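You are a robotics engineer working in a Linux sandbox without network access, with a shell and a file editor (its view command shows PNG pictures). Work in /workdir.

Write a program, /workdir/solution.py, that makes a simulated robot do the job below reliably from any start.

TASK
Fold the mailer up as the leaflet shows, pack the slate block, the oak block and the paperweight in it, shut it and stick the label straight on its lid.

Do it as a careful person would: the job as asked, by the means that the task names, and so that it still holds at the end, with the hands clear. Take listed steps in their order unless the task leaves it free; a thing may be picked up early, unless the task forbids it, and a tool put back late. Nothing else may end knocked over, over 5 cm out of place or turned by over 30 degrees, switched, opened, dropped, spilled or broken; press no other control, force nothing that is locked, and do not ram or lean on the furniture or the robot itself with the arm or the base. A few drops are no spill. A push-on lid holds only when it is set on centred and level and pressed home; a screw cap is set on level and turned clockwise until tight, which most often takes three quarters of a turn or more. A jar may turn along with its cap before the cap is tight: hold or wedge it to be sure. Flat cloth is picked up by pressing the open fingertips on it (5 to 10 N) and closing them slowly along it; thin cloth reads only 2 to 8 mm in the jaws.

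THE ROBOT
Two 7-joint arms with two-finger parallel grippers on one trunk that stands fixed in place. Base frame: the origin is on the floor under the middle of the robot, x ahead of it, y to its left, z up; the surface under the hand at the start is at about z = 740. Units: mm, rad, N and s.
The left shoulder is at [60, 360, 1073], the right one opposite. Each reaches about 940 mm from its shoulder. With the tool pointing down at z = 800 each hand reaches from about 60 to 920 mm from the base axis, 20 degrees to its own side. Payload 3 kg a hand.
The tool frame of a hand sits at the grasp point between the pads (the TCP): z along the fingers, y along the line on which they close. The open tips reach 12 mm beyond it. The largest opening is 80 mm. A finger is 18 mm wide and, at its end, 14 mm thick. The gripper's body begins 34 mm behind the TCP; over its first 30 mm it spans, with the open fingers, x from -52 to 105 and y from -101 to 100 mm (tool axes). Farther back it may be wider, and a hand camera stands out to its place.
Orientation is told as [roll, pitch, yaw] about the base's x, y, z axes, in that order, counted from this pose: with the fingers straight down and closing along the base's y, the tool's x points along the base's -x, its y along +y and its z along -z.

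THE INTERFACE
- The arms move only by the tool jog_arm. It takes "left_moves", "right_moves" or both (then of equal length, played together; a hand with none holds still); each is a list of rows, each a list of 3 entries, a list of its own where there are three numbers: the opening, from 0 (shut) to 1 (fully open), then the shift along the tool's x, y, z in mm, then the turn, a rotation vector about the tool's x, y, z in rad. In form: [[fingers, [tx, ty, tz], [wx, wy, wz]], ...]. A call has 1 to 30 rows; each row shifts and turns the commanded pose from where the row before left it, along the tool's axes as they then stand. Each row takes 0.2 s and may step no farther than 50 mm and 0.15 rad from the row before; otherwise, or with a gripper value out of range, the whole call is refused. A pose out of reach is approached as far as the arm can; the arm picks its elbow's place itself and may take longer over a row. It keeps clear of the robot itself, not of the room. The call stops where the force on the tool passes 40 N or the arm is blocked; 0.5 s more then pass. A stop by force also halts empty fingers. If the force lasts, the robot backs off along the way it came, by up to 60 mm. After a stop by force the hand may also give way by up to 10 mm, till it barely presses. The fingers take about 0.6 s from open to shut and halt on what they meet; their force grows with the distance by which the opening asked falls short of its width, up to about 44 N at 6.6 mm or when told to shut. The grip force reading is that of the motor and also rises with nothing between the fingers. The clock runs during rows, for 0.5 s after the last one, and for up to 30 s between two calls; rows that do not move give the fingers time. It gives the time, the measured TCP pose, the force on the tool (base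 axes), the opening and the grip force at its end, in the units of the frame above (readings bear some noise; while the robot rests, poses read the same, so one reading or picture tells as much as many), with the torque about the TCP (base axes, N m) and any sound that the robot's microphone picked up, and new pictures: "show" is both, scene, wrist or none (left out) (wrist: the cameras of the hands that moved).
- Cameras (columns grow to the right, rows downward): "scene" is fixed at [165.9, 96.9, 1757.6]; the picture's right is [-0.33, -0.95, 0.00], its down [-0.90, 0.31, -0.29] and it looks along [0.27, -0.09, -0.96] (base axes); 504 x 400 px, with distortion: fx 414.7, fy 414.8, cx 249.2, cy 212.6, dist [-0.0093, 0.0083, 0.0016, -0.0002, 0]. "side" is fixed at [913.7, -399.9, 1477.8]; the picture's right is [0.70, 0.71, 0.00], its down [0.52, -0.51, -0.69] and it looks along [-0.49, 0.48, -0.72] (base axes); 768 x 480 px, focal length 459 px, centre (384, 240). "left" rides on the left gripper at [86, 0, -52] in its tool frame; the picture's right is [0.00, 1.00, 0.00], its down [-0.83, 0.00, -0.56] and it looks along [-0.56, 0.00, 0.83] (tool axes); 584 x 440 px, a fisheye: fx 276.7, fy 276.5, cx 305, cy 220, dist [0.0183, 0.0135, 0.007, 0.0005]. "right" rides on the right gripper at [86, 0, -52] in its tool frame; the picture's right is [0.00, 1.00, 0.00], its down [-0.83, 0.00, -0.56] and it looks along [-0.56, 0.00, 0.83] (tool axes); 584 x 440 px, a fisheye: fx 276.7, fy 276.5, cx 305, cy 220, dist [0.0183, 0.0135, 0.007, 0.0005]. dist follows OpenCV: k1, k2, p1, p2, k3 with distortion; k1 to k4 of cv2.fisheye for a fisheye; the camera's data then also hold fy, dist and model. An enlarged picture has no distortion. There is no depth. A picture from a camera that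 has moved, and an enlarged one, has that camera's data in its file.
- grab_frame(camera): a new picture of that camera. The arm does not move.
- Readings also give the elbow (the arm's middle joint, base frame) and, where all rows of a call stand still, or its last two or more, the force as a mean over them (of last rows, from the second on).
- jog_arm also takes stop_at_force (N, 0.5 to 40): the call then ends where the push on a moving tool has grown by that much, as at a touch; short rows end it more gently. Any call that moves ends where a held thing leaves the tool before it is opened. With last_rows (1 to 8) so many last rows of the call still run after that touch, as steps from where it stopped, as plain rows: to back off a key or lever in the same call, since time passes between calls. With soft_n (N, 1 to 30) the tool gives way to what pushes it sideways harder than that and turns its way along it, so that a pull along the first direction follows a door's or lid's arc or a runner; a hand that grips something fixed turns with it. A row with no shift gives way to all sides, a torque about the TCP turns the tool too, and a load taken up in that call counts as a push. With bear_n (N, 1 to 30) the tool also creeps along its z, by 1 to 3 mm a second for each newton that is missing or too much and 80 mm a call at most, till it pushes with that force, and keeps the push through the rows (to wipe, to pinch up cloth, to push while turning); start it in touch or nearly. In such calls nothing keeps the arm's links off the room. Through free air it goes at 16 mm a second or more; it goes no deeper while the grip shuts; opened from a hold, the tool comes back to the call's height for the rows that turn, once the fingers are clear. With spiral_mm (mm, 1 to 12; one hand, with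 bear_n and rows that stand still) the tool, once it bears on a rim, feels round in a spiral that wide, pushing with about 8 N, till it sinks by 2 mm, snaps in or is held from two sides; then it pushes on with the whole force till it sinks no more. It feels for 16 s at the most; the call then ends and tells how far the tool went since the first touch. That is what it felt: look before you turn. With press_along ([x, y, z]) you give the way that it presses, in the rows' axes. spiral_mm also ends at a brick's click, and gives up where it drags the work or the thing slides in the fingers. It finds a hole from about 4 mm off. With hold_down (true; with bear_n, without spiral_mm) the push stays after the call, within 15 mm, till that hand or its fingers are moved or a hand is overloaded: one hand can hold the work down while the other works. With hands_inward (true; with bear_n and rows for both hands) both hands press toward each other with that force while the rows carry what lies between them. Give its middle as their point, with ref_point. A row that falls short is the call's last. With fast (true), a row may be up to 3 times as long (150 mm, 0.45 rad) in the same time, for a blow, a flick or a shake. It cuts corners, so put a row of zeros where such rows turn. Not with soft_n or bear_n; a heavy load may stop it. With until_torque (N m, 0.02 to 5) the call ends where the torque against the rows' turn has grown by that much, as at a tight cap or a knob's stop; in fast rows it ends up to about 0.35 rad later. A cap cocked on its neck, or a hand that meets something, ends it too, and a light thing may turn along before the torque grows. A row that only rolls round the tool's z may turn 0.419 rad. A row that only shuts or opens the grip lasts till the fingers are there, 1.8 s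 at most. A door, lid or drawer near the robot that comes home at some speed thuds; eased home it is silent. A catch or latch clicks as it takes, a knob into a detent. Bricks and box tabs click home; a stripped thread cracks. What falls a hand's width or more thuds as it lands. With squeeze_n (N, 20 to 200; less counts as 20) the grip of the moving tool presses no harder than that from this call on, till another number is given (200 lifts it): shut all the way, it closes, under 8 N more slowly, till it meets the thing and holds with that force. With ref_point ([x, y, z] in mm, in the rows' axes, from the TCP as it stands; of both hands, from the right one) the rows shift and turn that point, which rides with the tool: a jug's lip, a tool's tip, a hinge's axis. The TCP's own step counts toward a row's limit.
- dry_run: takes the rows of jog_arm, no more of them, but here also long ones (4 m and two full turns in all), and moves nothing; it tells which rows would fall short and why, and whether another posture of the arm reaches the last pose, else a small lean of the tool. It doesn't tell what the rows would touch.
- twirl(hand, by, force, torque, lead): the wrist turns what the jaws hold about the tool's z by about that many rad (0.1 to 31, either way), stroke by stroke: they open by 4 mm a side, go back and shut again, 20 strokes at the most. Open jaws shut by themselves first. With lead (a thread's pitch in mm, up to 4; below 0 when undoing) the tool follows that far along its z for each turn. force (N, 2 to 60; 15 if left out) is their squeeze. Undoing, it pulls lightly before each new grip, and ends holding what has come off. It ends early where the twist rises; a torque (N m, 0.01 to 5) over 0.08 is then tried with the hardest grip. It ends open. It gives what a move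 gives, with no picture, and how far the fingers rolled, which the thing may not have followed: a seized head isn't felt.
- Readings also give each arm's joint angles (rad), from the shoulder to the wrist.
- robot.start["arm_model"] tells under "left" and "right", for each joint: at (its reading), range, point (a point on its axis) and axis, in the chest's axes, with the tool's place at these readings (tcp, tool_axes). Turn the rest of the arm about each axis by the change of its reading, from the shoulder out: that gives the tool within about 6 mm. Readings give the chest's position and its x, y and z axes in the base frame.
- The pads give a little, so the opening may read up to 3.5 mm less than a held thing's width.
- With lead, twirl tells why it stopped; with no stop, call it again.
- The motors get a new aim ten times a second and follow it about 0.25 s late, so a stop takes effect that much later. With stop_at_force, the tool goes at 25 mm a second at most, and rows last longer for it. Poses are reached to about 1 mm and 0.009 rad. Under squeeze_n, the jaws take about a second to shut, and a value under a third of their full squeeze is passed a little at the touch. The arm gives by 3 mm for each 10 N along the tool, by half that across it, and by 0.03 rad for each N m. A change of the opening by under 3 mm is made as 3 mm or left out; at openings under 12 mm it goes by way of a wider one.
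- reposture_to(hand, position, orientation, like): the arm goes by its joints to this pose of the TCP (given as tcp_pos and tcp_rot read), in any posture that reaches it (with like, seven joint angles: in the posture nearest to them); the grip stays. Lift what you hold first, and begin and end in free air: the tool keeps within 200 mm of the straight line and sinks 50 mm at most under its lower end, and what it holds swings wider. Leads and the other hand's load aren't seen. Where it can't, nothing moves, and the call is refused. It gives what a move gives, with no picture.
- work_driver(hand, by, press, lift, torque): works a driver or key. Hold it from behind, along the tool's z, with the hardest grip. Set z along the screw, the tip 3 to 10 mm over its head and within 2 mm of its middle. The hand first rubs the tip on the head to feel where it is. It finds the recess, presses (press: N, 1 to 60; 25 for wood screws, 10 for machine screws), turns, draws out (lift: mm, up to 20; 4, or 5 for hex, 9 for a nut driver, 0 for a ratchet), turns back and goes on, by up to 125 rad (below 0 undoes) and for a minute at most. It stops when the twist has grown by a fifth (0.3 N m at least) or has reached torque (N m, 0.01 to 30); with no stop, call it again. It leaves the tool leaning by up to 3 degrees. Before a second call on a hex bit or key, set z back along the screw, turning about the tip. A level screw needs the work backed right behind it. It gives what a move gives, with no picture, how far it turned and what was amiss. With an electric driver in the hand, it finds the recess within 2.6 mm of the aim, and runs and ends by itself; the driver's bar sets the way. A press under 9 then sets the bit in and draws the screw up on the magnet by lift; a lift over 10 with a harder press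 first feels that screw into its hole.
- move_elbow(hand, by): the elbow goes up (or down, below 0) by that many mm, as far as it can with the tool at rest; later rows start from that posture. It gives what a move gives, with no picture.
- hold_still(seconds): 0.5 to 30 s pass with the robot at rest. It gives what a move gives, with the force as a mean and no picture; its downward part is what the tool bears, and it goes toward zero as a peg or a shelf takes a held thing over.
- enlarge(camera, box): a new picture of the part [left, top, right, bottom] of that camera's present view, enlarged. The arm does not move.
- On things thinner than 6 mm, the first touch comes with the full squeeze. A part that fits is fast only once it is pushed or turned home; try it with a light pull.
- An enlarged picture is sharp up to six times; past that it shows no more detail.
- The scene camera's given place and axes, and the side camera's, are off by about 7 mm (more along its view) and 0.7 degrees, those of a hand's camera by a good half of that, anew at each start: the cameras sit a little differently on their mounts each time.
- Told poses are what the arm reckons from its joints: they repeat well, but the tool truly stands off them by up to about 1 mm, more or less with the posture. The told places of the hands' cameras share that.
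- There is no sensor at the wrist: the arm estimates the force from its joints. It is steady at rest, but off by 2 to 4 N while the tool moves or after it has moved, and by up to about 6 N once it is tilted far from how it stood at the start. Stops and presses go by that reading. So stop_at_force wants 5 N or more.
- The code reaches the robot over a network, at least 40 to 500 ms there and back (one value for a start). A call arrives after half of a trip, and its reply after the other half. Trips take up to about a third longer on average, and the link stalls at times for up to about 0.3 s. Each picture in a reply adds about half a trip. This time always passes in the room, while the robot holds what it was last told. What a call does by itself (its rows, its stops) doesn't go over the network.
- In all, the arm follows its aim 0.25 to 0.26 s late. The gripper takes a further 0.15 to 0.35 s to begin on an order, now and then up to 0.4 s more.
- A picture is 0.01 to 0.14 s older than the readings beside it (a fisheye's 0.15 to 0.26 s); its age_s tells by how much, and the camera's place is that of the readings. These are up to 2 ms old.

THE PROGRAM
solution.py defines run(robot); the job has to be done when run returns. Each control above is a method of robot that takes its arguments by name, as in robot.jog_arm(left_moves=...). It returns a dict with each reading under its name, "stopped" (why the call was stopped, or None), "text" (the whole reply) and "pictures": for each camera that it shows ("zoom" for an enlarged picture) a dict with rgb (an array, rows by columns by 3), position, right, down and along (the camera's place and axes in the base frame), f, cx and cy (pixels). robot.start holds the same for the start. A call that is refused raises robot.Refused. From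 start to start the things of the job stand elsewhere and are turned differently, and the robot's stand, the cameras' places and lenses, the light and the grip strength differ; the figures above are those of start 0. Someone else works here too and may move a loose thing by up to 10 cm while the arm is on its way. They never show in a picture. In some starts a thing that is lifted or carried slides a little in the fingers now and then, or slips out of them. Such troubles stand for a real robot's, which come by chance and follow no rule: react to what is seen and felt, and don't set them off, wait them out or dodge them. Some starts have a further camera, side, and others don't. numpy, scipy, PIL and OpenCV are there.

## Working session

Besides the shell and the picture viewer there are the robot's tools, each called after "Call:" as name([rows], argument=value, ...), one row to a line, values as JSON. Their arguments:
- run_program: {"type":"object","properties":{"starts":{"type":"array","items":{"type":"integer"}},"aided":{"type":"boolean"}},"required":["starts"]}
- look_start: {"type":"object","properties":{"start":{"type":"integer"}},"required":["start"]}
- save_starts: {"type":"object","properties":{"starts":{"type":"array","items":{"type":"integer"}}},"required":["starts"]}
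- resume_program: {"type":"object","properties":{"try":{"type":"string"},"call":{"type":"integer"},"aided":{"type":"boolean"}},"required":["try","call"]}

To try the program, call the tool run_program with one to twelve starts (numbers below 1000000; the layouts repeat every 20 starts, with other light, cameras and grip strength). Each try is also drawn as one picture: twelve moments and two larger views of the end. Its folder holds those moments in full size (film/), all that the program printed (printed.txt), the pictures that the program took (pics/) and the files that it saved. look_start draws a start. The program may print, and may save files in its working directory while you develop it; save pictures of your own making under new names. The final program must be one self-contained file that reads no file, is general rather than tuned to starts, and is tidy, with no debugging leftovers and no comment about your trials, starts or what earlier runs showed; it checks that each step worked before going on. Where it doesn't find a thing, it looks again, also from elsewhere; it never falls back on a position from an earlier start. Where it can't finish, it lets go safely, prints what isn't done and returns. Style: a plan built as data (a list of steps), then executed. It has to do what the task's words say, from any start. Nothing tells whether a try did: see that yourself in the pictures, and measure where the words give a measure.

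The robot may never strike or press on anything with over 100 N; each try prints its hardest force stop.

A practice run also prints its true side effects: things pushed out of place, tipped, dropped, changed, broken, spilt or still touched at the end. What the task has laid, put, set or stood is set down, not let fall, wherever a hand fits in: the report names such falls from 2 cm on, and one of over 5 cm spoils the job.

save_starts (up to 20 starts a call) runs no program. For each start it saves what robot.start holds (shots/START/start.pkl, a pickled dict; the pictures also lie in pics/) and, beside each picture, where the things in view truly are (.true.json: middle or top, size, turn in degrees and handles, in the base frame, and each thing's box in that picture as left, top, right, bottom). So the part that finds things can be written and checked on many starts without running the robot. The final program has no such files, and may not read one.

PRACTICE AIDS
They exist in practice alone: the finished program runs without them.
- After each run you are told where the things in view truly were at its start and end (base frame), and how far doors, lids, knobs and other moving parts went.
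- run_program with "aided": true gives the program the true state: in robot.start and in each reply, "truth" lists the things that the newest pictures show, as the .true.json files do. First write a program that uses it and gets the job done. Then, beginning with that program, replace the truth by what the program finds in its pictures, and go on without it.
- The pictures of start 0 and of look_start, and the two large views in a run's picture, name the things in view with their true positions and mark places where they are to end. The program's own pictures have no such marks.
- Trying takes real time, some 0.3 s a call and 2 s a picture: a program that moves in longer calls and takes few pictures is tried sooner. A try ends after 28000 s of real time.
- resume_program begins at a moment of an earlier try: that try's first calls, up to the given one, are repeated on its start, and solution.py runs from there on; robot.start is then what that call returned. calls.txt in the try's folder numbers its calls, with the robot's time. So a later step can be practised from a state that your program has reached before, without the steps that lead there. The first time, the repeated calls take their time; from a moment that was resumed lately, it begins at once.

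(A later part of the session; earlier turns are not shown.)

```bash
cd /workdir && sed -n 1,520p solution.py
```

```text
from collections import Counter, namedtuple
from contextlib import suppress
from copy import copy
from dataclasses import dataclass, replace
from functools import partial
from itertools import product

import cv2
import numpy as np
from scipy.optimize import least_squares
from scipy.spatial import cKDTree
from scipy.spatial.transform import Rotation

X, Y, Z = np.eye(3)
HANDS = ('left', 'right')
TABLE = 740.
FULL = 80.                      # the jaws' largest opening
DOWN = np.diag([-1., 1., -1.])  # the tool's axes at zero roll, pitch and yaw


class Setback(Exception):
    """A step did not do what it was meant to do."""


class Mishap(Setback):
    """A setback that says nothing against the way that was tried: a thing slipped or was moved."""


# ================================================================ geometry
# Lengths are in mm and angles in degrees. A pose is (position, tool axes, opening of the jaws).

def vec(*v):
    return np.array(v, float)


def unit(v):
    return np.asarray(v, float) / np.linalg.norm(v)


def cross_matrix(v):
    return np.array([[0, -v[2], v[1]], [v[2], 0, -v[0]], [-v[1], v[0], 0]])


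def rot(axis, degrees):
    K, angle = cross_matrix(unit(axis)), np.radians(degrees)
    return np.eye(3) + np.sin(angle) * K + (1 - np.cos(angle)) * K @ K


def wrapped(angle, period=360):
    return (angle + period / 2) % period - period / 2


def level_grid(xs, ys, z):
    return np.stack(np.broadcast_arrays(xs[:, None], ys[None], np.float64(TABLE + z)), -1)


def attitude(camera, lean=0., towards=0.):
    """Tool axes of a hand that points down with its camera at the bearing `camera`, and then has
    its wrist leant by `lean` towards the bearing `towards` (counted from x to y)."""
    return rot(rot(Z, towards) @ Y, lean) @ rot(Z, camera + 180) @ DOWN


def shifted(pose, x=0., y=0., z=0.):
    return pose[0] + vec(x, y, z), pose[1], pose[2]


def backed(pose, distance):
    return pose[0] - distance * pose[1][:, 2], pose[1], pose[2]


def opened(pose, opening):
    return pose[0], pose[1], opening


def twist(start, goal):
    return Rotation.from_matrix(start[1].T @ goal[1]).as_rotvec()


def part_way(start, goal, share):
    return start[0] + share * (goal[0] - start[0]), start[1] @ Rotation.from_rotvec(share * twist(start, goal)).as_matrix(), goal[2]


def mirrored(pose):
    return pose[0] * (-1, 1, 1), np.diag([-1, 1, 1]) @ pose[1] @ np.diag([1, -1, 1]), pose[2]


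class Place:
    """Where a thing stands on the table. With side = -1, poses in its frame are mirrored in x."""

    def __init__(self, x, y, yaw, side=1, lean=0):
        self.x, self.y, self.yaw, self.side = x, y, yaw, side
        self.origin, self.axes = vec(x, y, TABLE), rot(Z, yaw) @ rot(X, -lean) * (side, 1, 1)

    def seen_from(self, side):
        return Place(self.x, self.y, self.yaw, side)

    def points(self, local):
        return self.origin + np.asarray(local) @ self.axes.T

    def local(self, points):
        return (np.asarray(points) - self.origin) @ self.axes

    def pose(self, local):
        return self.points(local[0]), self.axes @ local[1] * (1, self.side, 1), local[2]

    def local_pose(self, pose):
        return self.local(pose[0]), self.axes.T @ pose[1] * (1, self.side, 1), pose[2]

    def towards(self, other, share):
        return Place(self.x + share * (other.x - self.x), self.y + share * (other.y - self.y),
                     self.yaw + share * self.turn_to(other), self.side)

    def distance(self, other):
        return np.hypot(other.x - self.x, other.y - self.y)

    def turn_to(self, other, period=360):
        return wrapped(other.yaw - self.yaw, period)


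BASE = Place(0, 0, 0)


# ---------------------------------------------------------------- the fingers

def finger_towards(R, direction):
    return 1 if R[:, 1] @ direction > 0 else -1


def support(R, points, push):
    """How far ahead, along `push`, the foremost of these points of the tool lies."""
    return (np.array(points, float) @ R.T @ push).max() * push


def tip_at(point, push, R, opening=0., finger=0):
    """The pose whose fingertip (+1 or -1; 0 for both) pushes on a face at `point`."""
    ys = (finger * opening / 2, finger * (opening / 2 + 14)) if finger else (-opening / 2 - 14, opening / 2 + 14)
    corners = np.array([(x, y, 12.) for x in (-8.7, 8.7) for y in ys])
    middle = corners.mean(0)
    return point - support(R, corners - middle, push) - R @ middle, R, opening


# ---------------------------------------------------------------- the mailer
# Its frame: x along the long walls, y towards the lid, z up from the table.

BOARD = 3.
FRONT_EDGE, LID_EDGE, TUCK_EDGE, FLAP_EDGE = -118.3, 218., 280., 232.5


def make_panels():
    """name: (parent, a point on the crease, the crease's axis, the outline on the flat blank)"""
    def whole(*half):
        return list(half) + [(-x, y) for x, y in half[::-1]]

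    panels = {
        'floor': (None, (0, 0), X, whole((93.3, -51.5), (93.3, 51.5))),
        'front': ('floor', (0, -51.5), -X, whole((90, -51.5), (90, -118.3), (11, -118.3), (9, -112.5), (4, -108.3))),
        'back': ('floor', (0, 51.5), X, whole((90, 51.5), (90, 118.3))),
        'lid': ('back', (0, 118.3), X, whole((82, 118.3), (82, 218))),
        'tuck': ('lid', (0, 218), X, whole((77.5, 218), (77.5, 260), (74, 270), (62, 279), (53, 280))),
    }
    ear = [(90, 54.7), (132.5, 54.7), (137.5, 59.5), (137.5, 100), (112, 115), (90, 115.5)]
    wing = [(82, 121), (96, 126), (108, 132), (119, 141), (130, 153), (140, 165.5), (140, 192), (82, 213)]
    for s in (1, -1):
        for name, parent, crease, outline in (
                ('front ear', 'front', 90, [(x, -y) for x, y in ear]),
                ('back ear', 'back', 90, ear),
                ('outer', 'floor', 93.3, [(93.3, -53), (160.3, -53), (160.3, 53), (93.3, 53)]),
                ('rim', ('outer', s), 160.3, [(160.3, -50), (167.1, -50), (167.1, 50), (160.3, 50)]),
                ('inner', ('rim', s), 167.1, [(167.1, -48.5), (232.5, -45.3), (232.5, 45.3), (167.1, 48.5)]),
                ('wing', 'lid', 82, wing)):
            panels[name, s] = (parent, (s * crease, 0), -s * Y, [(s * x, y) for x, y in outline])
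    return panels


PANELS = make_panels()


def panel_frame(name, angles):
    """(R, t) that takes points of the flat blank on this panel to where they are once folded."""
    parent, point, axis, _ = PANELS[name]
    if parent is None:
        return np.eye(3), np.zeros(3)
    R, t = panel_frame(parent, angles)
    if not angles.get(name):
        return R, t
    turn, pivot = rot(axis, angles[name]), vec(*point, BOARD / 2)
    return R @ turn, t + R @ (pivot - turn @ pivot)


def on_panel(name, angles, x, y, z=0.):
    R, t = panel_frame(name, angles)
    return t + R @ vec(x, y, z)


def panel_normal(name, angles):
    return panel_frame(name, angles)[0][:, 2]


def along_outline(outline, spacing):
    corners = np.array(outline, float)
    return np.vstack([np.linspace(a, b, 1 + int(np.linalg.norm(b - a) / spacing), endpoint=False)
                      for a, b in zip(corners, np.roll(corners, -1, 0))])


def mailer_points(angles):
    """A coarse cloud of points on the mailer, in its own frame."""
    clouds = []
    for name, (_, _, _, outline) in PANELS.items():
        R, t = panel_frame(name, angles)
        flat = along_outline(outline, 35)
        flat = np.vstack([flat, (flat[::2] + flat.mean(0)) / 2])
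        clouds.append(np.c_[flat, np.full(len(flat), BOARD / 2)] @ R.T + t)
    return np.vstack(clouds)


def mirrored_angles(angles, side):
    return {(name[0], name[1] * side) if isinstance(name, tuple) else name: angle for name, angle in angles.items()}


# ---------------------------------------------------------------- the other things

BLOCKS = {'slate block': (70, 34, 16), 'oak block': (56, 44, 16), 'paperweight': (52, 40, 18)}
LABEL_WIDTH, LABEL_LENGTH, FEEDER_TOP = 60., 85., 75.
TABLE_WIDTH, LEAFLET_LEAN = 890., 27.


def rectangle(length, width):
    return np.array([(1, 1), (-1, 1), (-1, -1), (1, -1)]) * (length / 2, width / 2)


def block_box(name, place):
    length, width, height = BLOCKS[name]
    return place, (-length / 2, -width / 2, 0), (length / 2, width / 2, height)


@dataclass
class World:
    """What is known of the table and of the things on it."""
    mailer: Place
    angles: dict        # how far each panel is folded
    blocks: dict        # the places of those that are not yet packed
    feeder: Place       # of the label on it, whose free end points along -y
    edge: float         # x of the table's near edge
    bench: float        # y of the table's right edge, beside the bench
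    leaflet: Place      # of the middle of its foot, in the plane of the leaning sheet
    latched: tuple = ()     # the ends at which a tab has clicked home
    filled: float = 0.      # how much of the mailer's floor is seen to be covered (mm²)
    peeled: tuple = None    # while the label is carried: the hand, and the side and the slew of its grip
    label: Place = None     # once it lies on the lid
    pressed: bool = False   # whether the label has been pressed on

    def folded(self, angles):
        return replace(self, angles={**self.angles, **angles})

    def with_latched(self, end):
        square = {(panel, end): 90 for panel in ('front ear', 'back ear', 'outer', 'rim', 'inner')}
        return replace(self.folded({**square, 'front': 89, 'back': 89}), latched=tuple({*self.latched, end}))

    def locked(self, end):
        return end in self.latched and self.angles['outer', end] > 75

    def is_fast(self, hinge):
        """Whether a locked side wall holds this hinge."""
        if isinstance(hinge, tuple):
            return hinge[0] != 'wing' and hinge[1] in self.latched
        return hinge in ('front', 'back') and bool(self.latched)

    def carries_label(self, hand):
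        return bool(self.peeled) and self.peeled[0] == hand

    def is_in_mailer(self, place):
        return len(self.latched) == 2 and (abs(self.mailer.local(place.origin)[:2]) < (90, 50)).all()

    def fixtures(self):
        """Boxes round the wall, the bench and what stands on it, the leaflet, the feeder, the robot's stand and its mast."""
        far = 2000
        return [(BASE, (-far, self.bench + TABLE_WIDTH, -far), (far, far, far)),
                (BASE, (self.edge - 20, -far, -far), (far, self.bench - 22, 125)),
                (BASE, (self.edge + 380, -far, 0), (far, self.bench - 30, 240)),
                (self.leaflet, (-235, -12, 0), (235, 200, 315)),
                (self.feeder, (-60, -18, 0), (60, 100, FEEDER_TOP)),
                (BASE, (-far, -far, -far), (165, far, 15)),
                (BASE, (-190, -20, -far), (-150, 20, far))]


# ================================================================ a model of the arms and the room

class Linkage:
    """Kinematics of one arm, for many postures (rows of joint angles) at a time."""

    # Balls that cover the hand, in the tool's frame: x, y, z and radius.
    HAND = np.array([(0, 0, z, 46) for z in (-245, -210, -175, -140)]
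                    + [(0, y, -62, 28) for y in np.linspace(-75, 75, 7)]
                    + [(93, 0, -60, 20), (74, 0, -73, 14), (54, 0, -87, 14), (-32, 0, -62, 22)]
                    + [(0, y, z, 14) for y in (-47, 47) for z in (-2, -22)], float)
    SHOULDERS = np.array([(0, y, -88, 34) for y in (-72, -40, 40, 72)], float)

    def __init__(self, start, hand):
        model, chest = start['arm_model'][hand], vec(*start['chest position'])
        self.at, self.range = np.array(model['at']), np.array(model['range'])
        self.points = np.array(model['point']) + chest
        self.axes = np.array([unit(axis) for axis in model['axis']])
        self.crosses = [cross_matrix(axis) for axis in self.axes]
        self.tcp, self.tool = np.array(model['tcp']) + chest, np.array(model['tool_axes']).T
        self.handedness = 1 if hand == 'right' else -1
        self.rest = vec(0, -.3, 0, 2.55, 0, .87, 0)
        self.seeds = np.random.default_rng(0).uniform([-2, -1.2, -2.4, 1.2, -2, 0, -3], [2, 1.2, 2.4, 2.8, 2, 2.4, 1.5], (70, 7))

    def forward(self, q):
        R, t = np.tile(np.eye(3), (len(q), 1, 1)), np.zeros((len(q), 3))
        points, axes = np.empty((2, len(q), 7, 3))
        sines, cosines = np.sin(q - self.at)[:, :, None, None], np.cos(q - self.at)[:, :, None, None]
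        for i, K in enumerate(self.crosses):
            points[:, i], axes[:, i] = R @ self.points[i] + t, R @ self.axes[i]
            R = R @ (np.eye(3) + sines[:, i] * K + (1 - cosines[:, i]) * (K @ K))
            t = points[:, i] - R @ self.points[i]
        return R @ self.tcp + t, R @ self.tool, points, axes

    def tool_pose(self, posture):
        tcp, tool = self.forward(posture[None])[:2]
        return tcp[0], tool[0]

    @staticmethod
    def jacobian(tcp, points, axes):
        return np.concatenate([np.cross(axes, tcp[:, None] - points) / 300, axes], 2)

    def agility(self, q):
        """How far the postures are from singular ones, near which the arm may swing unforeseeably."""
        tcp, _, points, axes = self.forward(q)
        J = self.jacobian(tcp, points, axes)
        return np.sqrt(abs(np.linalg.eigvalsh(J.transpose(0, 2, 1) @ J)[:, 0]))

    def follow(self, q, p, R, rounds=2):
        """The postures after the least change that takes the tool to a pose, and how far they miss it."""
        for _ in range(rounds):
            tcp, tool, points, axes = self.forward(q)
            error = np.c_[(p - tcp) / 300, Rotation.from_matrix(R @ tool.transpose(0, 2, 1)).as_rotvec()]
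            J = self.jacobian(tcp, points, axes)
            change = (J @ np.linalg.solve(J.transpose(0, 2, 1) @ J + 1e-3 * np.eye(6), error[:, :, None]))[:, :, 0]
            q = q + change / np.maximum(1, abs(change).max(1, keepdims=True) / .5)
        return q, 300 * np.linalg.norm(error, axis=1)

    def postures(self, p, R, known):
        """Postures of many kinds that reach a pose, the one next to `known` first."""
        q = np.vstack([known, self.rest, self.seeds])
        for _ in range(18):
            q, miss = self.follow(np.clip(q, *self.range.T), p, R, 1)
        found = []
        for candidate in q[(miss < 2) & (self.slack(q) > .05)]:
            if all(abs(candidate - other).max() > .25 for other in found):
                found.append(candidate)
        return np.array(found).reshape(-1, 7)

    def slack(self, q):
        """How far the joints are from their ends, and the elbow from being straight (rad)."""
        return np.minimum(np.minimum(q - self.range[:, 0], self.range[:, 1] - q).min(-1), q[..., 3] - .55)

    def way(self, start, ends, count):
        """Postures on the ways from one to each of several others: straight in the joints, but with the tool kept up."""
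        q = np.linspace(start, ends, count).reshape(-1, 7)
        lowest = np.tile(np.minimum(self.forward(ends)[0][:, 2], self.tool_pose(start)[0][2]), count)
        for _ in range(2):
            tcp, _, points, axes = self.forward(q)
            rise = np.cross(axes, tcp[:, None] - points)[..., 2]
            q = q + rise * (np.maximum(lowest - tcp[:, 2], 0) / (rise ** 2).sum(1))[:, None]
        return q.reshape(count, -1, 7)

    def wander(self, way):
        """How far the tool strays from the straight line on a way through postures, and how far it sinks below its ends."""
        tcps = self.forward(way.reshape(-1, 7))[0].reshape(*way.shape[:-1], 3)
        astray = np.linalg.norm(tcps - np.linspace(tcps[0], tcps[-1], len(tcps)), axis=-1).max(0)
        return astray, np.minimum(tcps[0], tcps[-1])[..., 2] - tcps[..., 2].min(0)

    def stations(self, start, end):
        """Postures on the way between two, so close together that the controller takes no other way."""
        for count in range(1, 7):
            stops = self.way(start, end[None], count + 1)[:, 0]
            astray, sink = self.wander(np.linspace(stops[:-1], stops[1:], 9))
            if astray.max() < 130 and sink.max() < 25 and abs(end - start).max() < 1.3 * count:
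                break
        return stops[1:-1]

    def balls(self, q):
        """Balls (x, y, z, radius) that cover the arm: 7 on its pillar and upper arm, 17 on the forearm, then the hand."""
        tcp, tool, points, axes = self.forward(q)
        shoulder, elbow, wrist, hub = points[:, 1], points[:, 3], points[:, 4], self.handedness * axes[:, 5]
        back = axes[:, 4] * np.sign((axes[:, 4] * (elbow - wrist)).sum(1, keepdims=True))
        rods = [(shoulder - 280 * Z, shoulder, 75, 4), (.7 * shoulder + .3 * points[:, 2], points[:, 2], 62, 3),
                (elbow - 55 * axes[:, 3], elbow + 55 * axes[:, 3], 58, 3), (wrist + 210 * back, elbow, 60, 4),
                (wrist + 90 * hub + 30 * back, wrist + 50 * hub + 200 * back, 36, 5),
                (wrist, wrist + 80 * hub, 52, 3), (wrist, tcp - 207 * tool[:, :, 2], 48, 2)]
        centres = [np.linspace(a, b, count, axis=1) for a, b, _, count in rods]
        centres.append(tcp[:, None] + self.HAND[:, :3] @ tool.transpose(0, 2, 1))
        radii = np.r_[np.repeat([rod[2] for rod in rods], [rod[3] for rod in rods]), self.HAND[:, 3]]
        return np.dstack([np.concatenate(centres, 1), np.broadcast_to(radii, (len(q), len(radii)))])


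PILLAR, UPPER_ARM, ELBOW, FOREARM, ARM = slice(0, 4), slice(0, 7), slice(6, 10), slice(7, 24), slice(0, 24)
HAND, FINGERS = slice(24, None), slice(-4, None)


def as_balls(points):
    return np.c_[points, np.zeros(len(points))]


def gap(a, b):
    """The least gap between two sets of balls, for each posture."""
    a, b = (np.float32(balls - (500, 0, 900, 0)) for balls in (a, b))
    p, q = a[..., :3], np.swapaxes(b[..., :3], -1, -2)
    squares = (p * p).sum(-1, keepdims=True) + (q * q).sum(-2, keepdims=True) - 2 * p @ q
    return (np.sqrt(abs(squares)) - a[..., :, None, 3] - b[..., None, :, 3]).min((-1, -2))


def gap_between_arms(a, b):
    """How near the hands come to each other at the work is settled by the poses, so it counts only high above it."""
    aloft = np.maximum(a[..., FINGERS, 2].mean(-1), b[..., FINGERS, 2].mean(-1)) > TABLE + 290
    hands = np.where(aloft, gap(a[..., HAND, :], b[..., HAND, :]) + 10, np.inf)
    return np.min([gap(a[..., ARM, :], b), gap(a[..., HAND, :], b[..., ARM, :]), hands], 0)


def clearance(balls, boxes):
    """The least gap between balls and upright boxes (place, lower corner, upper corner)."""
    least = np.full(balls.shape[:-2], 999.)
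    for place, lower, upper in boxes:
        local = place.local(balls[..., :3])
        beyond = np.maximum(np.subtract(lower, local), local - upper)
        outside = np.linalg.norm(np.maximum(beyond, 0), axis=-1) + np.minimum(beyond.max(-1), 0)
        least = np.minimum(least, (outside - balls[..., 3]).min(-1))
    return least


def cloud_clearance(balls, cloud):
    gaps = np.full(balls.shape[:-1], 999.)
    near = np.linalg.norm(np.maximum(np.maximum(cloud.mins - balls[..., :3], balls[..., :3] - cloud.maxes), 0), axis=-1) < 130
    gaps[near] = cloud.query(balls[near][:, :3])[0] - balls[near][:, 3]
    return gaps.min(-1)


# ================================================================ the steps that plans are made of

Within = namedtuple('Within', 'place')              # the poses of the next steps are in this frame
Aloof = namedtuple('Aloof', 'place load')           # the same, while the hands and their load (balls) keep off the mailer
Reach = namedtuple('Reach', 'hand pose height')     # up to that height, across in a chosen posture, and down
Move = namedtuple('Move', 'paths speed options')    # {hand: poses} in step, at `speed` mm a row
Touch = namedtuple('Touch', 'hand pose')            # feels for the height of what lies under the pose
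Press = namedtuple('Press', 'hand force')           # after a Touch, pushes with this force vector
Wait = namedtuple('Wait', 'seconds')
Call = namedtuple('Call', 'function')               # function(job) senses, corrects or raises Setback
PutBack = namedtuple('PutBack', 'hand steps')       # from here on, how this hand sets its load down after a setback
Expect = namedtuple('Expect', 'world')              # the work is over, and this is what it should have led to


def move(hand, poses, speed, **options):
    return Move({hand: poses if isinstance(poses, list) else [poses]}, speed, options)


def note(**facts):
    """A step that records something about the world which the pictures would not show."""
    return Call(lambda job: setattr(job, 'world', replace(job.world, **facts)))


def raised_to(pose, height):
    return vec(*pose[0][:2], max(pose[0][2], TABLE + height)), pose[1], pose[2]


def in_step(now, paths, length, angle):
    """Cuts the paths of one hand or both into rows: a list of {hand: pose}."""
    rows, now = [], {hand: now[hand] for hand in paths}
    for i in range(max(map(len, paths.values()))):
        goals = {hand: path[min(i, len(path) - 1)] for hand, path in paths.items()}
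        count = max(max(np.linalg.norm(goal[0] - now[hand][0]) / length, np.linalg.norm(twist(now[hand], goal)) / angle)
                    for hand, goal in goals.items())
        count = max(1, int(np.ceil(count - 1e-6)))
        rows += [{hand: part_way(now[hand], goal, share) for hand, goal in goals.items()} for share in np.arange(1, count + 1) / count]
        now = goals
    return rows


class Rehearsal:
    """Plays steps on the model of the arms. Chooses the posture in which each Reach arrives, and
    tells the least margin (mm) that is then kept to the room, the other arm and the joints' ends."""

    ENOUGH = 45.

    def __init__(self, steps, aims):
        self.frames, self.legs = [dict(aims)], [[hand, None, 0] for hand in HANDS]
        self.loads, place, now = {}, Within(BASE), dict(aims)
        for index, step in enumerate(steps):
            first = len(self.frames)
            if isinstance(step, (Within, Aloof)):
                place = step
            elif isinstance(step, Move):
                self.play(now, {hand: [place.place.pose(pose) for pose in path] for hand, path in step.paths.items()})
            elif isinstance(step, Touch):
                self.play(now, {step.hand: [place.place.pose(step.pose)]})
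            elif isinstance(step, Reach):
                goal = place.place.pose(step.pose)
                self.play(now, {step.hand: [raised_to(now[step.hand], step.height)]})
                self.frames.append(dict(now))
                now[step.hand], first = raised_to(goal, step.height), len(self.frames)
                self.legs.append([step.hand, index, first])
                self.frames.append(dict(now))
                self.play(now, {step.hand: [goal]})
            if isinstance(place, Aloof):
                self.loads.update({id(pose): place.load for frame in self.frames[first:] for pose in frame.values()})
        self.frames.append(dict(now))

    def play(self, now, paths):
        for row in in_step(now, paths, 50, .2):
            now.update(row)
            last = self.frames[-1]
            if any(np.linalg.norm(now[h][0] - last[h][0]) > 22 or abs(now[h][1] - last[h][1]).max() > .1 for h in row):
                self.frames.append(dict(now))

    def hand_balls(self):
        """Balls that cover all the room which the hands take up on their way, and which of them are to keep off the mailer."""
        poses = {id(pose): pose for hand, index, first in self.legs if index is not None for pose in self.poses_of(hand, first)}
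        swept = []
        for key, (p, R, opening) in poses.items():
            balls = np.vstack([*self.loads.get(key, ()), Linkage.SHOULDERS, Linkage.HAND])
```

Call:
run_program(starts=[202,203,208,211,213,215,216,219,205,206,209,214], aided=false)

```text
start 202: the program ran to its end; ended at 1304 s after 677 calls; force stops 0; side effects: none; picture: runs/110_start202/film.png
truly, at the start (base frame, mm): mailer middle [471.0, 0.0, 741.0], turned -68.0 degrees; slate block middle [669.0, -121.0, 748.0], turned -83.0 degrees; mailer inside top [475.0, 2.0, 743.0], turned -68.0 degrees; oak block middle [579.0, -265.0, 748.0], turned 3.0 degrees; paperweight middle [421.0, -274.0, 749.0], turned -80.0 degrees; label middle [689.0, 335.0, 815.0], turned -80.0 degrees; silver polish tin lid middle [655.0, -500.0, 879.0], turned -90.0 degrees; silver polish tin middle [655.0, -500.0, 870.0], turned -90.0 degrees; polishing cloth middle [485.0, -504.0, 861.0], its own corners [[386.0, -397.0, 861.0], [375.0, -591.0, 861.0], [572.0, -604.0, 862.0], [583.0, -410.0, 862.0]], 100% lying open; lamp plug middle [790.0, -460.0, 932.0], turned 0.0 degrees; mailer left lid wing middle [586.0, 162.0, 741.0], turned to 0.0 degrees (shut 90.0, open 0.0); label feeder middle [729.0, 342.0, 777.0], turned -80.0 degrees; mailer tuck flap middle [701.0, 94.0, 741.0], turned to -0.0 degrees (shut 90.0, open 0.0); mailer lid middle [627.0, 64.0, 741.0], turned to -0.0 degrees (shut 90.0, open 0.0); mailer left back ear middle [506.0, 136.0, 741.0], turned to 0.0 degrees (shut 90.0, open 0.0); mailer back wall middle [550.0, 32.0, 741.0], turned to -0.0 degrees (shut 90.0, open 0.0)
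truly, at the end (base frame, mm): mailer middle [507.0, 72.0, 741.0], turned -89.0 degrees; slate block middle [499.0, 123.0, 751.0], turned -179.0 degrees; mailer inside top [511.0, 72.0, 743.0], turned -89.0 degrees; oak block middle [501.0, 84.0, 751.0], turned 1.0 degrees; paperweight middle [502.0, 36.0, 752.0], turned 0.0 degrees; label middle [505.0, 57.0, 808.0], turned -89.0 degrees; polishing cloth middle [485.0, -504.0, 861.0], its own corners [[386.0, -397.0, 861.0], [375.0, -591.0, 861.0], [572.0, -604.0, 862.0], [583.0, -410.0, 862.0]], 100% lying open; mailer left wall top middle [506.0, 162.0, 808.0], turned to 93.6 degrees (shut 90.0, open 0.0); mailer left front ear middle [477.0, 161.0, 774.0], turned to 89.5 degrees (shut 90.0, open 0.0); mailer left outer wall middle [506.0, 165.0, 775.0], turned to 89.6 degrees (shut 90.0, open 0.0); mailer left lid wing middle [508.0, 154.0, 782.0], turned to 89.1 degrees (shut 90.0, open 0.0); mailer left inner wall middle [506.0, 158.0, 775.0], turned to 85.8 degrees (shut 90.0, open 0.0); mailer left back ear middle [534.0, 162.0, 773.0], turned to 89.5 degrees (shut 90.0, open 0.0); silver polish tin lid middle [655.0, -500.0, 879.0], turned -90.0 degrees; silver polish tin middle [655.0, -500.0, 870.0], turned -90.0 degrees; mailer lid middle [507.0, 72.0, 806.0], turned to 91.5 degrees (shut 90.0, open 0.0)
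truly, parts that move: mailer left lid wing turns from 90 (shut) to 0 (open) degrees: 0 at the start, -8 to 91.3 on the way, 89.1 at the end; mailer tuck flap turns from 90 (shut) to 0 (open) degrees: -0 at the start, -0 to 115.1 on the way, 88.1 at the end; mailer lid turns from 90 (shut) to 0 (open) degrees: -0 at the start, -5.5 to 91.5 on the way, 91.5 at the end; mailer left back ear turns from 90 (shut) to 0 (open) degrees: 0 at the start, -1.1 to 160.8 on the way, 89.5 at the end; mailer back wall turns from 90 (shut) to 0 (open) degrees: -0 at the start, -0.3 to 91.2 on the way, 91.1 at the end; mailer right inner wall turns from 90 (shut) to 0 (open) degrees: -0 at the start, -0 to 112.9 on the way, 87.6 at the end; mailer right wall top turns from 90 (shut) to 0 (open) degrees: -0 at the start, -0.7 to 95 on the way, 92.8 at the end; mailer left inner wall turns from 90 (shut) to 0 (open) degrees: -0 at the start, -0 to 100.9 on the way, 85.8 at the end

start 203: the program ran to its end; ended at 1607 s after 699 calls; force stops 0; side effects: none; picture: runs/110_start203/film.png
truly, at the start (base frame, mm): mailer middle [644.0, 215.0, 741.0], turned -35.0 degrees; slate block middle [705.0, -178.0, 748.0], turned -93.0 degrees; mailer inside top [646.0, 218.0, 743.0], turned -35.0 degrees; oak block middle [508.0, 22.0, 748.0], turned 2.0 degrees; paperweight middle [458.0, -54.0, 749.0], turned 125.0 degrees; label middle [565.0, 516.0, 815.0], turned -92.0 degrees; polishing cloth middle [485.0, -404.0, 861.0], its own corners [[386.0, -297.0, 861.0], [375.0, -491.0, 861.0], [572.0, -504.0, 862.0], [583.0, -310.0, 862.0]], 100% lying open; silver polish tin lid middle [655.0, -400.0, 879.0], turned -90.0 degrees; silver polish tin middle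 [655.0, -400.0, 870.0], turned -90.0 degrees; mailer left back ear middle [599.0, 348.0, 741.0], turned to 0.0 degrees (shut 90.0, open 0.0); label feeder middle [606.0, 515.0, 777.0], turned -92.0 degrees; mailer left wall top middle [510.0, 309.0, 741.0], turned to -0.0 degrees (shut 90.0, open 0.0); mailer left inner wall middle [480.0, 329.0, 741.0], turned to -0.0 degrees (shut 90.0, open 0.0); mailer left outer wall middle [540.0, 288.0, 741.0], turned to -0.0 degrees (shut 90.0, open 0.0); lamp plug middle [790.0, -360.0, 932.0], turned 0.0 degrees; mailer left lid wing middle [653.0, 414.0, 741.0], turned to 0.0 degrees (shut 90.0, open 0.0)
truly, at the end (base frame, mm): mailer middle [498.0, 132.0, 741.0], turned -84.0 degrees; slate block middle [487.0, 182.0, 751.0], turned 6.0 degrees; mailer inside top [502.0, 132.0, 743.0], turned -84.0 degrees; oak block middle [490.0, 142.0, 751.0], turned 6.0 degrees; paperweight middle [496.0, 95.0, 752.0], turned -173.0 degrees; label middle [496.0, 115.0, 808.0], turned -85.0 degrees; polishing cloth middle [485.0, -404.0, 861.0], its own corners [[386.0, -297.0, 861.0], [375.0, -491.0, 861.0], [572.0, -504.0, 862.0], [583.0, -310.0, 862.0]], 100% lying open; mailer left wall top middle [489.0, 222.0, 808.0], turned to 91.0 degrees (shut 90.0, open 0.0); mailer left lid wing middle [491.0, 214.0, 782.0], turned to 88.1 degrees (shut 90.0, open 0.0); mailer left front ear middle [460.0, 219.0, 774.0], turned to 89.5 degrees (shut 90.0, open 0.0); mailer left outer wall middle [488.0, 225.0, 775.0], turned to 89.6 degrees (shut 90.0, open 0.0); mailer left inner wall middle [489.0, 218.0, 776.0], turned to 89.3 degrees (shut 90.0, open 0.0); silver polish tin lid middle [655.0, -400.0, 879.0], turned -90.0 degrees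; silver polish tin middle [655.0, -400.0, 870.0], turned -90.0 degrees; mailer left back ear middle [517.0, 224.0, 773.0], turned to 89.5 degrees (shut 90.0, open 0.0); mailer lid middle [498.0, 132.0, 806.0], turned to 91.5 degrees (shut 90.0, open 0.0)
truly, parts that move: mailer left back ear turns from 90 (shut) to 0 (open) degrees: 0 at the start, -1.2 to 161.1 on the way, 89.5 at the end; mailer left wall top turns from 90 (shut) to 0 (open) degrees: -0 at the start, -0.1 to 98.9 on the way, 91 at the end; mailer left inner wall turns from 90 (shut) to 0 (open) degrees: -0 at the start, -0.1 to 109 on the way, 89.3 at the end; mailer left outer wall turns from 90 (shut) to 0 (open) degrees: -0 at the start, -1 to 90.5 on the way, 89.6 at the end; mailer left lid wing turns from 90 (shut) to 0 (open) degrees: 0 at the start, -1.3 to 90.7 on the way, 88.1 at the end; mailer left front ear turns from 90 (shut) to 0 (open) degrees: -0 at the start, -8.3 to 161 on the way, 89.5 at the end; mailer front wall turns from 90 (shut) to 0 (open) degrees: 0 at the start, 0 to 139 on the way, 89.2 at the end; mailer right front ear turns from 90 (shut) to 0 (open) degrees: -0 at the start, -8.3 to 157.6 on the way, 89.5 at the end

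start 208: the program ran to its end; ended at 1311 s after 680 calls; force stops 1, the hardest at 40 N; side effects: none; picture: runs/110_start208/film.png
truly, at the start (base frame, mm): mailer middle [555.0, 78.0, 741.0], turned -90.0 degrees; slate block middle [777.0, -94.0, 748.0], turned -9.0 degrees; mailer inside top [559.0, 78.0, 743.0], turned -90.0 degrees; oak block middle [777.0, -162.0, 748.0], turned 4.0 degrees; paperweight middle [607.0, -241.0, 749.0], turned -11.0 degrees; label middle [692.0, 383.0, 815.0], turned -107.0 degrees; silver polish tin lid middle [655.0, -500.0, 879.0], turned -90.0 degrees; silver polish tin middle [655.0, -500.0, 870.0], turned -90.0 degrees; polishing cloth middle [485.0, -504.0, 861.0], its own corners [[386.0, -397.0, 861.0], [375.0, -591.0, 861.0], [572.0, -604.0, 862.0], [583.0, -410.0, 862.0]], 100% lying open; label feeder middle [731.0, 371.0, 777.0], turned -107.0 degrees; mailer left inner wall middle [557.0, 278.0, 741.0], turned to -0.0 degrees (shut 90.0, open 0.0); mailer left back ear middle [640.0, 190.0, 741.0], turned to 0.0 degrees (shut 90.0, open 0.0); mailer left wall top middle [556.0, 242.0, 741.0], turned to -0.0 degrees (shut 90.0, open 0.0); mailer left outer wall middle [556.0, 205.0, 741.0], turned to -0.0 degrees (shut 90.0, open 0.0); mailer left lid wing middle [724.0, 183.0, 741.0], turned to 0.0 degrees (shut 90.0, open 0.0); mailer right inner wall middle [554.0, -122.0, 741.0], turned to -0.0 degrees (shut 90.0, open 0.0)
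truly, at the end (base frame, mm): mailer middle [466.0, 34.0, 741.0], turned -87.0 degrees; slate block middle [456.0, 85.0, 751.0], turned -177.0 degrees; mailer inside top [470.0, 34.0, 743.0], turned -87.0 degrees; oak block middle [458.0, 45.0, 751.0], turned -177.0 degrees; paperweight middle [460.0, -2.0, 752.0], turned 3.0 degrees; label middle [465.0, 17.0, 808.0], turned -88.0 degrees; polishing cloth middle [485.0, -504.0, 861.0], its own corners [[386.0, -397.0, 861.0], [375.0, -591.0, 861.0], [572.0, -604.0, 862.0], [583.0, -410.0, 862.0]], 100% lying open; mailer left wall top middle [462.0, 124.0, 808.0], turned to 92.9 degrees (shut 90.0, open 0.0); mailer left outer wall middle [462.0, 128.0, 775.0], turned to 89.6 degrees (shut 90.0, open 0.0); mailer right wall top middle [470.0, -56.0, 808.0], turned to 92.8 degrees (shut 90.0, open 0.0); mailer left lid wing middle [464.0, 117.0, 782.0], turned to 88.1 degrees (shut 90.0, open 0.0); mailer left front ear middle [433.0, 123.0, 774.0], turned to 89.5 degrees (shut 90.0, open 0.0); mailer left inner wall middle [462.0, 121.0, 776.0], turned to 87.5 degrees (shut 90.0, open 0.0); mailer left back ear middle [490.0, 126.0, 773.0], turned to 89.5 degrees (shut 90.0, open 0.0); silver polish tin lid middle [655.0, -500.0, 879.0], turned -90.0 degrees; silver polish tin middle [655.0, -500.0, 870.0], turned -90.0 degrees
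truly, parts that move: mailer left inner wall turns from 90 (shut) to 0 (open) degrees: -0 at the start, -0 to 110.2 on the way, 87.5 at the end; mailer left back ear turns from 90 (shut) to 0 (open) degrees: 0 at the start, -5.3 to 161.2 on the way, 89.5 at the end; mailer left wall top turns from 90 (shut) to 0 (open) degrees: -0 at the start, -0.5 to 99 on the way, 92.9 at the end; mailer left outer wall turns from 90 (shut) to 0 (open) degrees: -0 at the start, -1 to 90.5 on the way, 89.6 at the end; mailer left lid wing turns from 90 (shut) to 0 (open) degrees: 0 at the start, -1.4 to 90.4 on the way, 88.1 at the end; mailer right inner wall turns from 90 (shut) to 0 (open) degrees: -0 at the start, -0 to 109.4 on the way, 87.6 at the end; mailer left front ear turns from 90 (shut) to 0 (open) degrees: -0 at the start, -12.3 to 160.6 on the way, 89.5 at the end; mailer right wall top turns from 90 (shut) to 0 (open) degrees: -0 at the start, -0 to 95 on the way, 92.8 at the end

start 211: the program ran to its end; ended at 1663 s after 870 calls; force stops 0; side effects: none; picture: runs/110_start211/film.png
truly, at the start (base frame, mm): mailer middle [350.0, 243.0, 741.0], turned -115.0 degrees; slate block middle [422.0, -46.0, 748.0], turned -8.0 degrees; mailer inside top [354.0, 242.0, 743.0], turned -115.0 degrees; oak block middle [520.0, -85.0, 748.0], turned -6.0 degrees; paperweight middle [509.0, 26.0, 749.0], turned -40.0 degrees; label middle [536.0, 454.0, 815.0], turned -116.0 degrees; mailer right lid wing middle [459.0, 77.0, 741.0], turned to 0.0 degrees (shut 90.0, open 0.0); mailer tuck flap middle [576.0, 140.0, 741.0], turned to -0.0 degrees (shut 90.0, open 0.0); mailer left wall top middle [419.0, 392.0, 741.0], turned to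 -0.0 degrees (shut 90.0, open 0.0); mailer left outer wall middle [403.0, 359.0, 741.0], turned to -0.0 degrees (shut 90.0, open 0.0); mailer left inner wall middle [434.0, 425.0, 741.0], turned to -0.0 degrees (shut 90.0, open 0.0); mailer left front ear middle [322.0, 381.0, 741.0], turned to -0.0 degrees (shut 90.0, open 0.0); mailer lid middle [504.0, 173.0, 741.0], turned to -0.0 degrees (shut 90.0, open 0.0); mailer left back ear middle [473.0, 311.0, 741.0], turned to 0.0 degrees (shut 90.0, open 0.0); label feeder middle [573.0, 437.0, 777.0], turned -116.0 degrees; mailer right back ear middle [379.0, 106.0, 741.0], turned to 0.0 degrees (shut 90.0, open 0.0)
truly, at the end (base frame, mm): mailer middle [482.0, 74.0, 741.0], turned -87.0 degrees; slate block middle [473.0, 126.0, 751.0], turned 3.0 degrees; mailer inside top [486.0, 74.0, 743.0], turned -87.0 degrees; oak block middle [475.0, 86.0, 751.0], turned -177.0 degrees; paperweight middle [477.0, 39.0, 752.0], turned -177.0 degrees; label middle [481.0, 57.0, 808.0], turned -87.0 degrees; silver polish tin lid middle [505.0, -400.0, 879.0], turned -90.0 degrees; silver polish tin middle [505.0, -400.0, 870.0], turned -90.0 degrees; polishing cloth middle [335.0, -404.0, 861.0], its own corners [[236.0, -297.0, 861.0], [225.0, -491.0, 861.0], [422.0, -504.0, 862.0], [433.0, -310.0, 862.0]], 100% lying open; lamp plug middle [640.0, -360.0, 932.0], turned 0.0 degrees; mailer left wall top middle [477.0, 164.0, 808.0], turned to 93.1 degrees (shut 90.0, open 0.0); battery middle [383.0, -561.0, 891.0], turned -90.0 degrees; mailer left lid wing middle [480.0, 157.0, 782.0], turned to 88.1 degrees (shut 90.0, open 0.0); mailer left outer wall middle [477.0, 167.0, 775.0], turned to 89.6 degrees (shut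 90.0, open 0.0); mailer left front ear middle [448.0, 162.0, 774.0], turned to 89.5 degrees (shut 90.0, open 0.0); mailer left inner wall middle [478.0, 161.0, 775.0], turned to 87.3 degrees (shut 90.0, open 0.0)
truly, parts that move: mailer right lid wing turns from 90 (shut) to 0 (open) degrees: 0 at the start, -1.4 to 91 on the way, 88.1 at the end; mailer tuck flap turns from 90 (shut) to 0 (open) degrees: -0 at the start, -0.1 to 113.5 on the way, 88.1 at the end; mailer left wall top turns from 90 (shut) to 0 (open) degrees: -0 at the start, -0.1 to 99.1 on the way, 93.1 at the end; mailer left outer wall turns from 90 (shut) to 0 (open) degrees: -0 at the start, -0.8 to 90.5 on the way, 89.6 at the end; mailer left inner wall turns from 90 (shut) to 0 (open) degrees: -0 at the start, -0.1 to 110.5 on the way, 87.3 at the end; mailer left front ear turns from 90 (shut) to 0 (open) degrees: -0 at the start, -10.9 to 161.1 on the way, 89.5 at the end; mailer lid turns from 90 (shut) to 0 (open) degrees: -0 at the start, -5.2 to 91.5 on the way, 91.5 at the end; mailer left back ear turns from 90 (shut) to 0 (open) degrees: 0 at the start, -1.3 to 160.4 on the way, 89.5 at the end

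start 213: the program ran to its end; ended at 1697 s after 801 calls; force stops 0; side effects: none; picture: runs/110_start213/film.png
truly, at the start (base frame, mm): mailer middle [459.0, 174.0, 741.0], turned 150.0 degrees; slate block middle [719.0, -74.0, 748.0], turned 42.0 degrees; mailer inside top [457.0, 171.0, 743.0], turned 150.0 degrees; oak block middle [639.0, -233.0, 748.0], turned 38.0 degrees; paperweight middle [542.0, -130.0, 749.0], turned -57.0 degrees; label middle [643.0, 427.0, 815.0], turned -67.0 degrees; mailer front wall middle [502.0, 247.0, 741.0], turned to 0.0 degrees (shut 90.0, open 0.0); mailer left front ear middle [598.0, 189.0, 741.0], turned to -0.0 degrees (shut 90.0, open 0.0); mailer left outer wall middle [568.0, 110.0, 741.0], turned to -0.0 degrees (shut 90.0, open 0.0); label feeder middle [680.0, 443.0, 777.0], turned -67.0 degrees; mailer left lid wing middle [466.0, -25.0, 741.0], turned to 0.0 degrees (shut 90.0, open 0.0); mailer right front ear middle [404.0, 303.0, 741.0], turned to -0.0 degrees (shut 90.0, open 0.0); mailer left wall top middle [600.0, 91.0, 741.0], turned to -0.0 degrees (shut 90.0, open 0.0); mailer left back ear middle [514.0, 45.0, 741.0], turned to 0.0 degrees (shut 90.0, open 0.0); mailer left inner wall middle [631.0, 73.0, 741.0], turned to -0.0 degrees (shut 90.0, open 0.0); lamp plug middle [740.0, -410.0, 932.0], turned 0.0 degrees
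truly, at the end (base frame, mm): mailer middle [533.0, 111.0, 741.0], turned -88.0 degrees; slate block middle [526.0, 163.0, 751.0], turned 2.0 degrees; mailer inside top [537.0, 111.0, 743.0], turned -88.0 degrees; oak block middle [529.0, 124.0, 751.0], turned -178.0 degrees; paperweight middle [530.0, 75.0, 752.0], turned 2.0 degrees; label middle [531.0, 96.0, 808.0], turned -88.0 degrees; polishing cloth middle [435.0, -454.0, 861.0], its own corners [[336.0, -347.0, 861.0], [325.0, -541.0, 861.0], [522.0, -554.0, 862.0], [533.0, -360.0, 862.0]], 100% lying open; mailer left wall top middle [529.0, 201.0, 808.0], turned to 92.4 degrees (shut 90.0, open 0.0); silver polish tin lid middle [605.0, -450.0, 879.0], turned -90.0 degrees; silver polish tin middle [605.0, -450.0, 870.0], turned -90.0 degrees; mailer left front ear middle [500.0, 200.0, 774.0], turned to 89.4 degrees (shut 90.0, open 0.0); mailer left lid wing middle [532.0, 193.0, 782.0], turned to 89.1 degrees (shut 90.0, open 0.0); mailer left outer wall middle [529.0, 204.0, 775.0], turned to 89.6 degrees (shut 90.0, open 0.0); mailer left inner wall middle [530.0, 197.0, 776.0], turned to 87.0 degrees (shut 90.0, open 0.0); mailer left back ear middle [558.0, 202.0, 773.0], turned to 89.5 degrees (shut 90.0, open 0.0); mailer lid middle [533.0, 111.0, 806.0], turned to 91.5 degrees (shut 90.0, open 0.0)
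truly, parts that move: mailer front wall turns from 90 (shut) to 0 (open) degrees: 0 at the start, 0 to 139.3 on the way, 89.3 at the end; mailer left front ear turns from 90 (shut) to 0 (open) degrees: -0 at the start, -8.9 to 161.4 on the way, 89.4 at the end; mailer left outer wall turns from 90 (shut) to 0 (open) degrees: -0 at the start, -0.7 to 90.5 on the way, 89.6 at the end; mailer left lid wing turns from 90 (shut) to 0 (open) degrees: 0 at the start, -1.3 to 90.5 on the way, 89.1 at the end; mailer right front ear turns from 90 (shut) to 0 (open) degrees: -0 at the start, -8.9 to 156.3 on the way, 89.5 at the end; mailer left wall top turns from 90 (shut) to 0 (open) degrees: -0 at the start, -0 to 99 on the way, 92.4 at the end; mailer left back ear turns from 90 (shut) to 0 (open) degrees: 0 at the start, -1.3 to 161 on the way, 89.5 at the end; mailer left inner wall turns from 90 (shut) to 0 (open) degrees: -0 at the start, -0 to 104.5 on the way, 87 at the end

start 215: the program ran to its end; ended at 1426 s after 723 calls; force stops 0; side effects: none; picture: runs/110_start215/film.png
truly, at the start (base frame, mm): mailer middle [375.0, 118.0, 741.0], turned -120.0 degrees; slate block middle [679.0, -91.0, 748.0], turned 163.0 degrees; mailer inside top [378.0, 116.0, 743.0], turned -120.0 degrees; oak block middle [614.0, -231.0, 748.0], turned -137.0 degrees; paperweight middle [527.0, -216.0, 749.0], turned 97.0 degrees; label middle [612.0, 353.0, 815.0], turned -58.0 degrees; silver polish tin lid middle [555.0, -500.0, 879.0], turned -90.0 degrees; silver polish tin middle [555.0, -500.0, 870.0], turned -90.0 degrees; label feeder middle [646.0, 375.0, 777.0], turned -58.0 degrees; mailer left lid wing middle [574.0, 127.0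, 741.0], turned to 0.0 degrees (shut 90.0, open 0.0); mailer left back ear middle [503.0, 174.0, 741.0], turned to 0.0 degrees (shut 90.0, open 0.0); mailer leaflet middle [884.0, 149.0, 873.0], turned -100.0 degrees; mailer left inner wall middle [474.0, 291.0, 741.0], turned to -0.0 degrees (shut 90.0, open 0.0); mailer left wall top middle [456.0, 260.0, 741.0], turned to -0.0 degrees (shut 90.0, open 0.0); polishing cloth middle [385.0, -504.0, 861.0], its own corners [[286.0, -397.0, 861.0], [275.0, -591.0, 861.0], [472.0, -604.0, 862.0], [483.0, -410.0, 862.0]], 100% lying open; mailer right lid wing middle [468.0, -58.0, 741.0], turned to 0.0 degrees (shut 90.0, open 0.0)
truly, at the end (base frame, mm): mailer middle [476.0, 32.0, 741.0], turned -90.0 degrees; slate block middle [470.0, 85.0, 751.0], turned 0.0 degrees; mailer inside top [480.0, 32.0, 743.0], turned -90.0 degrees; oak block middle [469.0, 46.0, 751.0], turned -180.0 degrees; paperweight middle [471.0, -4.0, 752.0], turned 0.0 degrees; label middle [473.0, 18.0, 808.0], turned -90.0 degrees; polishing cloth middle [385.0, -504.0, 861.0], its own corners [[286.0, -397.0, 861.0], [275.0, -591.0, 861.0], [472.0, -604.0, 862.0], [483.0, -410.0, 862.0]], 100% lying open; silver polish tin lid middle [555.0, -500.0, 879.0], turned -90.0 degrees; silver polish tin middle [555.0, -500.0, 870.0], turned -90.0 degrees; mailer left wall top middle [476.0, 122.0, 808.0], turned to 92.8 degrees (shut 90.0, open 0.0); mailer right wall top middle [476.0, -58.0, 808.0], turned to 91.1 degrees (shut 90.0, open 0.0); mailer left outer wall middle [476.0, 125.0, 775.0], turned to 89.6 degrees (shut 90.0, open 0.0); mailer left front ear middle [447.0, 122.0, 774.0], turned to 89.5 degrees (shut 90.0, open 0.0);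 mailer left lid wing middle [478.0, 114.0, 782.0], turned to 89.1 degrees (shut 90.0, open 0.0); mailer left inner wall middle [476.0, 118.0, 776.0], turned to 86.6 degrees (shut 90.0, open 0.0); mailer left back ear middle [504.0, 122.0, 773.0], turned to 89.5 degrees (shut 90.0, open 0.0)
truly, parts that move: mailer left lid wing turns from 90 (shut) to 0 (open) degrees: 0 at the start, -7.1 to 89.9 on the way, 89.1 at the end; mailer left back ear turns from 90 (shut) to 0 (open) degrees: 0 at the start, -1.2 to 161.1 on the way, 89.5 at the end; mailer left inner wall turns from 90 (shut) to 0 (open) degrees: -0 at the start, -0 to 102 on the way, 86.6 at the end; mailer left wall top turns from 90 (shut) to 0 (open) degrees: -0 at the start, -0.1 to 99.1 on the way, 92.8 at the end; mailer right lid wing turns from 90 (shut) to 0 (open) degrees: 0 at the start, -1.3 to 92.4 on the way, 88.1 at the end; mailer left outer wall turns from 90 (shut) to 0 (open) degrees: -0 at the start, -0.7 to 90.5 on the way, 89.6 at the end; mailer left front ear turns from 90 (shut) to 0 (open) degrees: -0 at the start, -9.1 to 161.1 on the way, 89.5 at the end; mailer front wall turns from 90 (shut) to 0 (open) degrees: 0 at the start, 0 to 139.4 on the way, 89.3 at the end

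start 216: the program ran to its end; ended at 1535 s after 764 calls; force stops 0; side effects: none; picture: runs/110_start216/film.png
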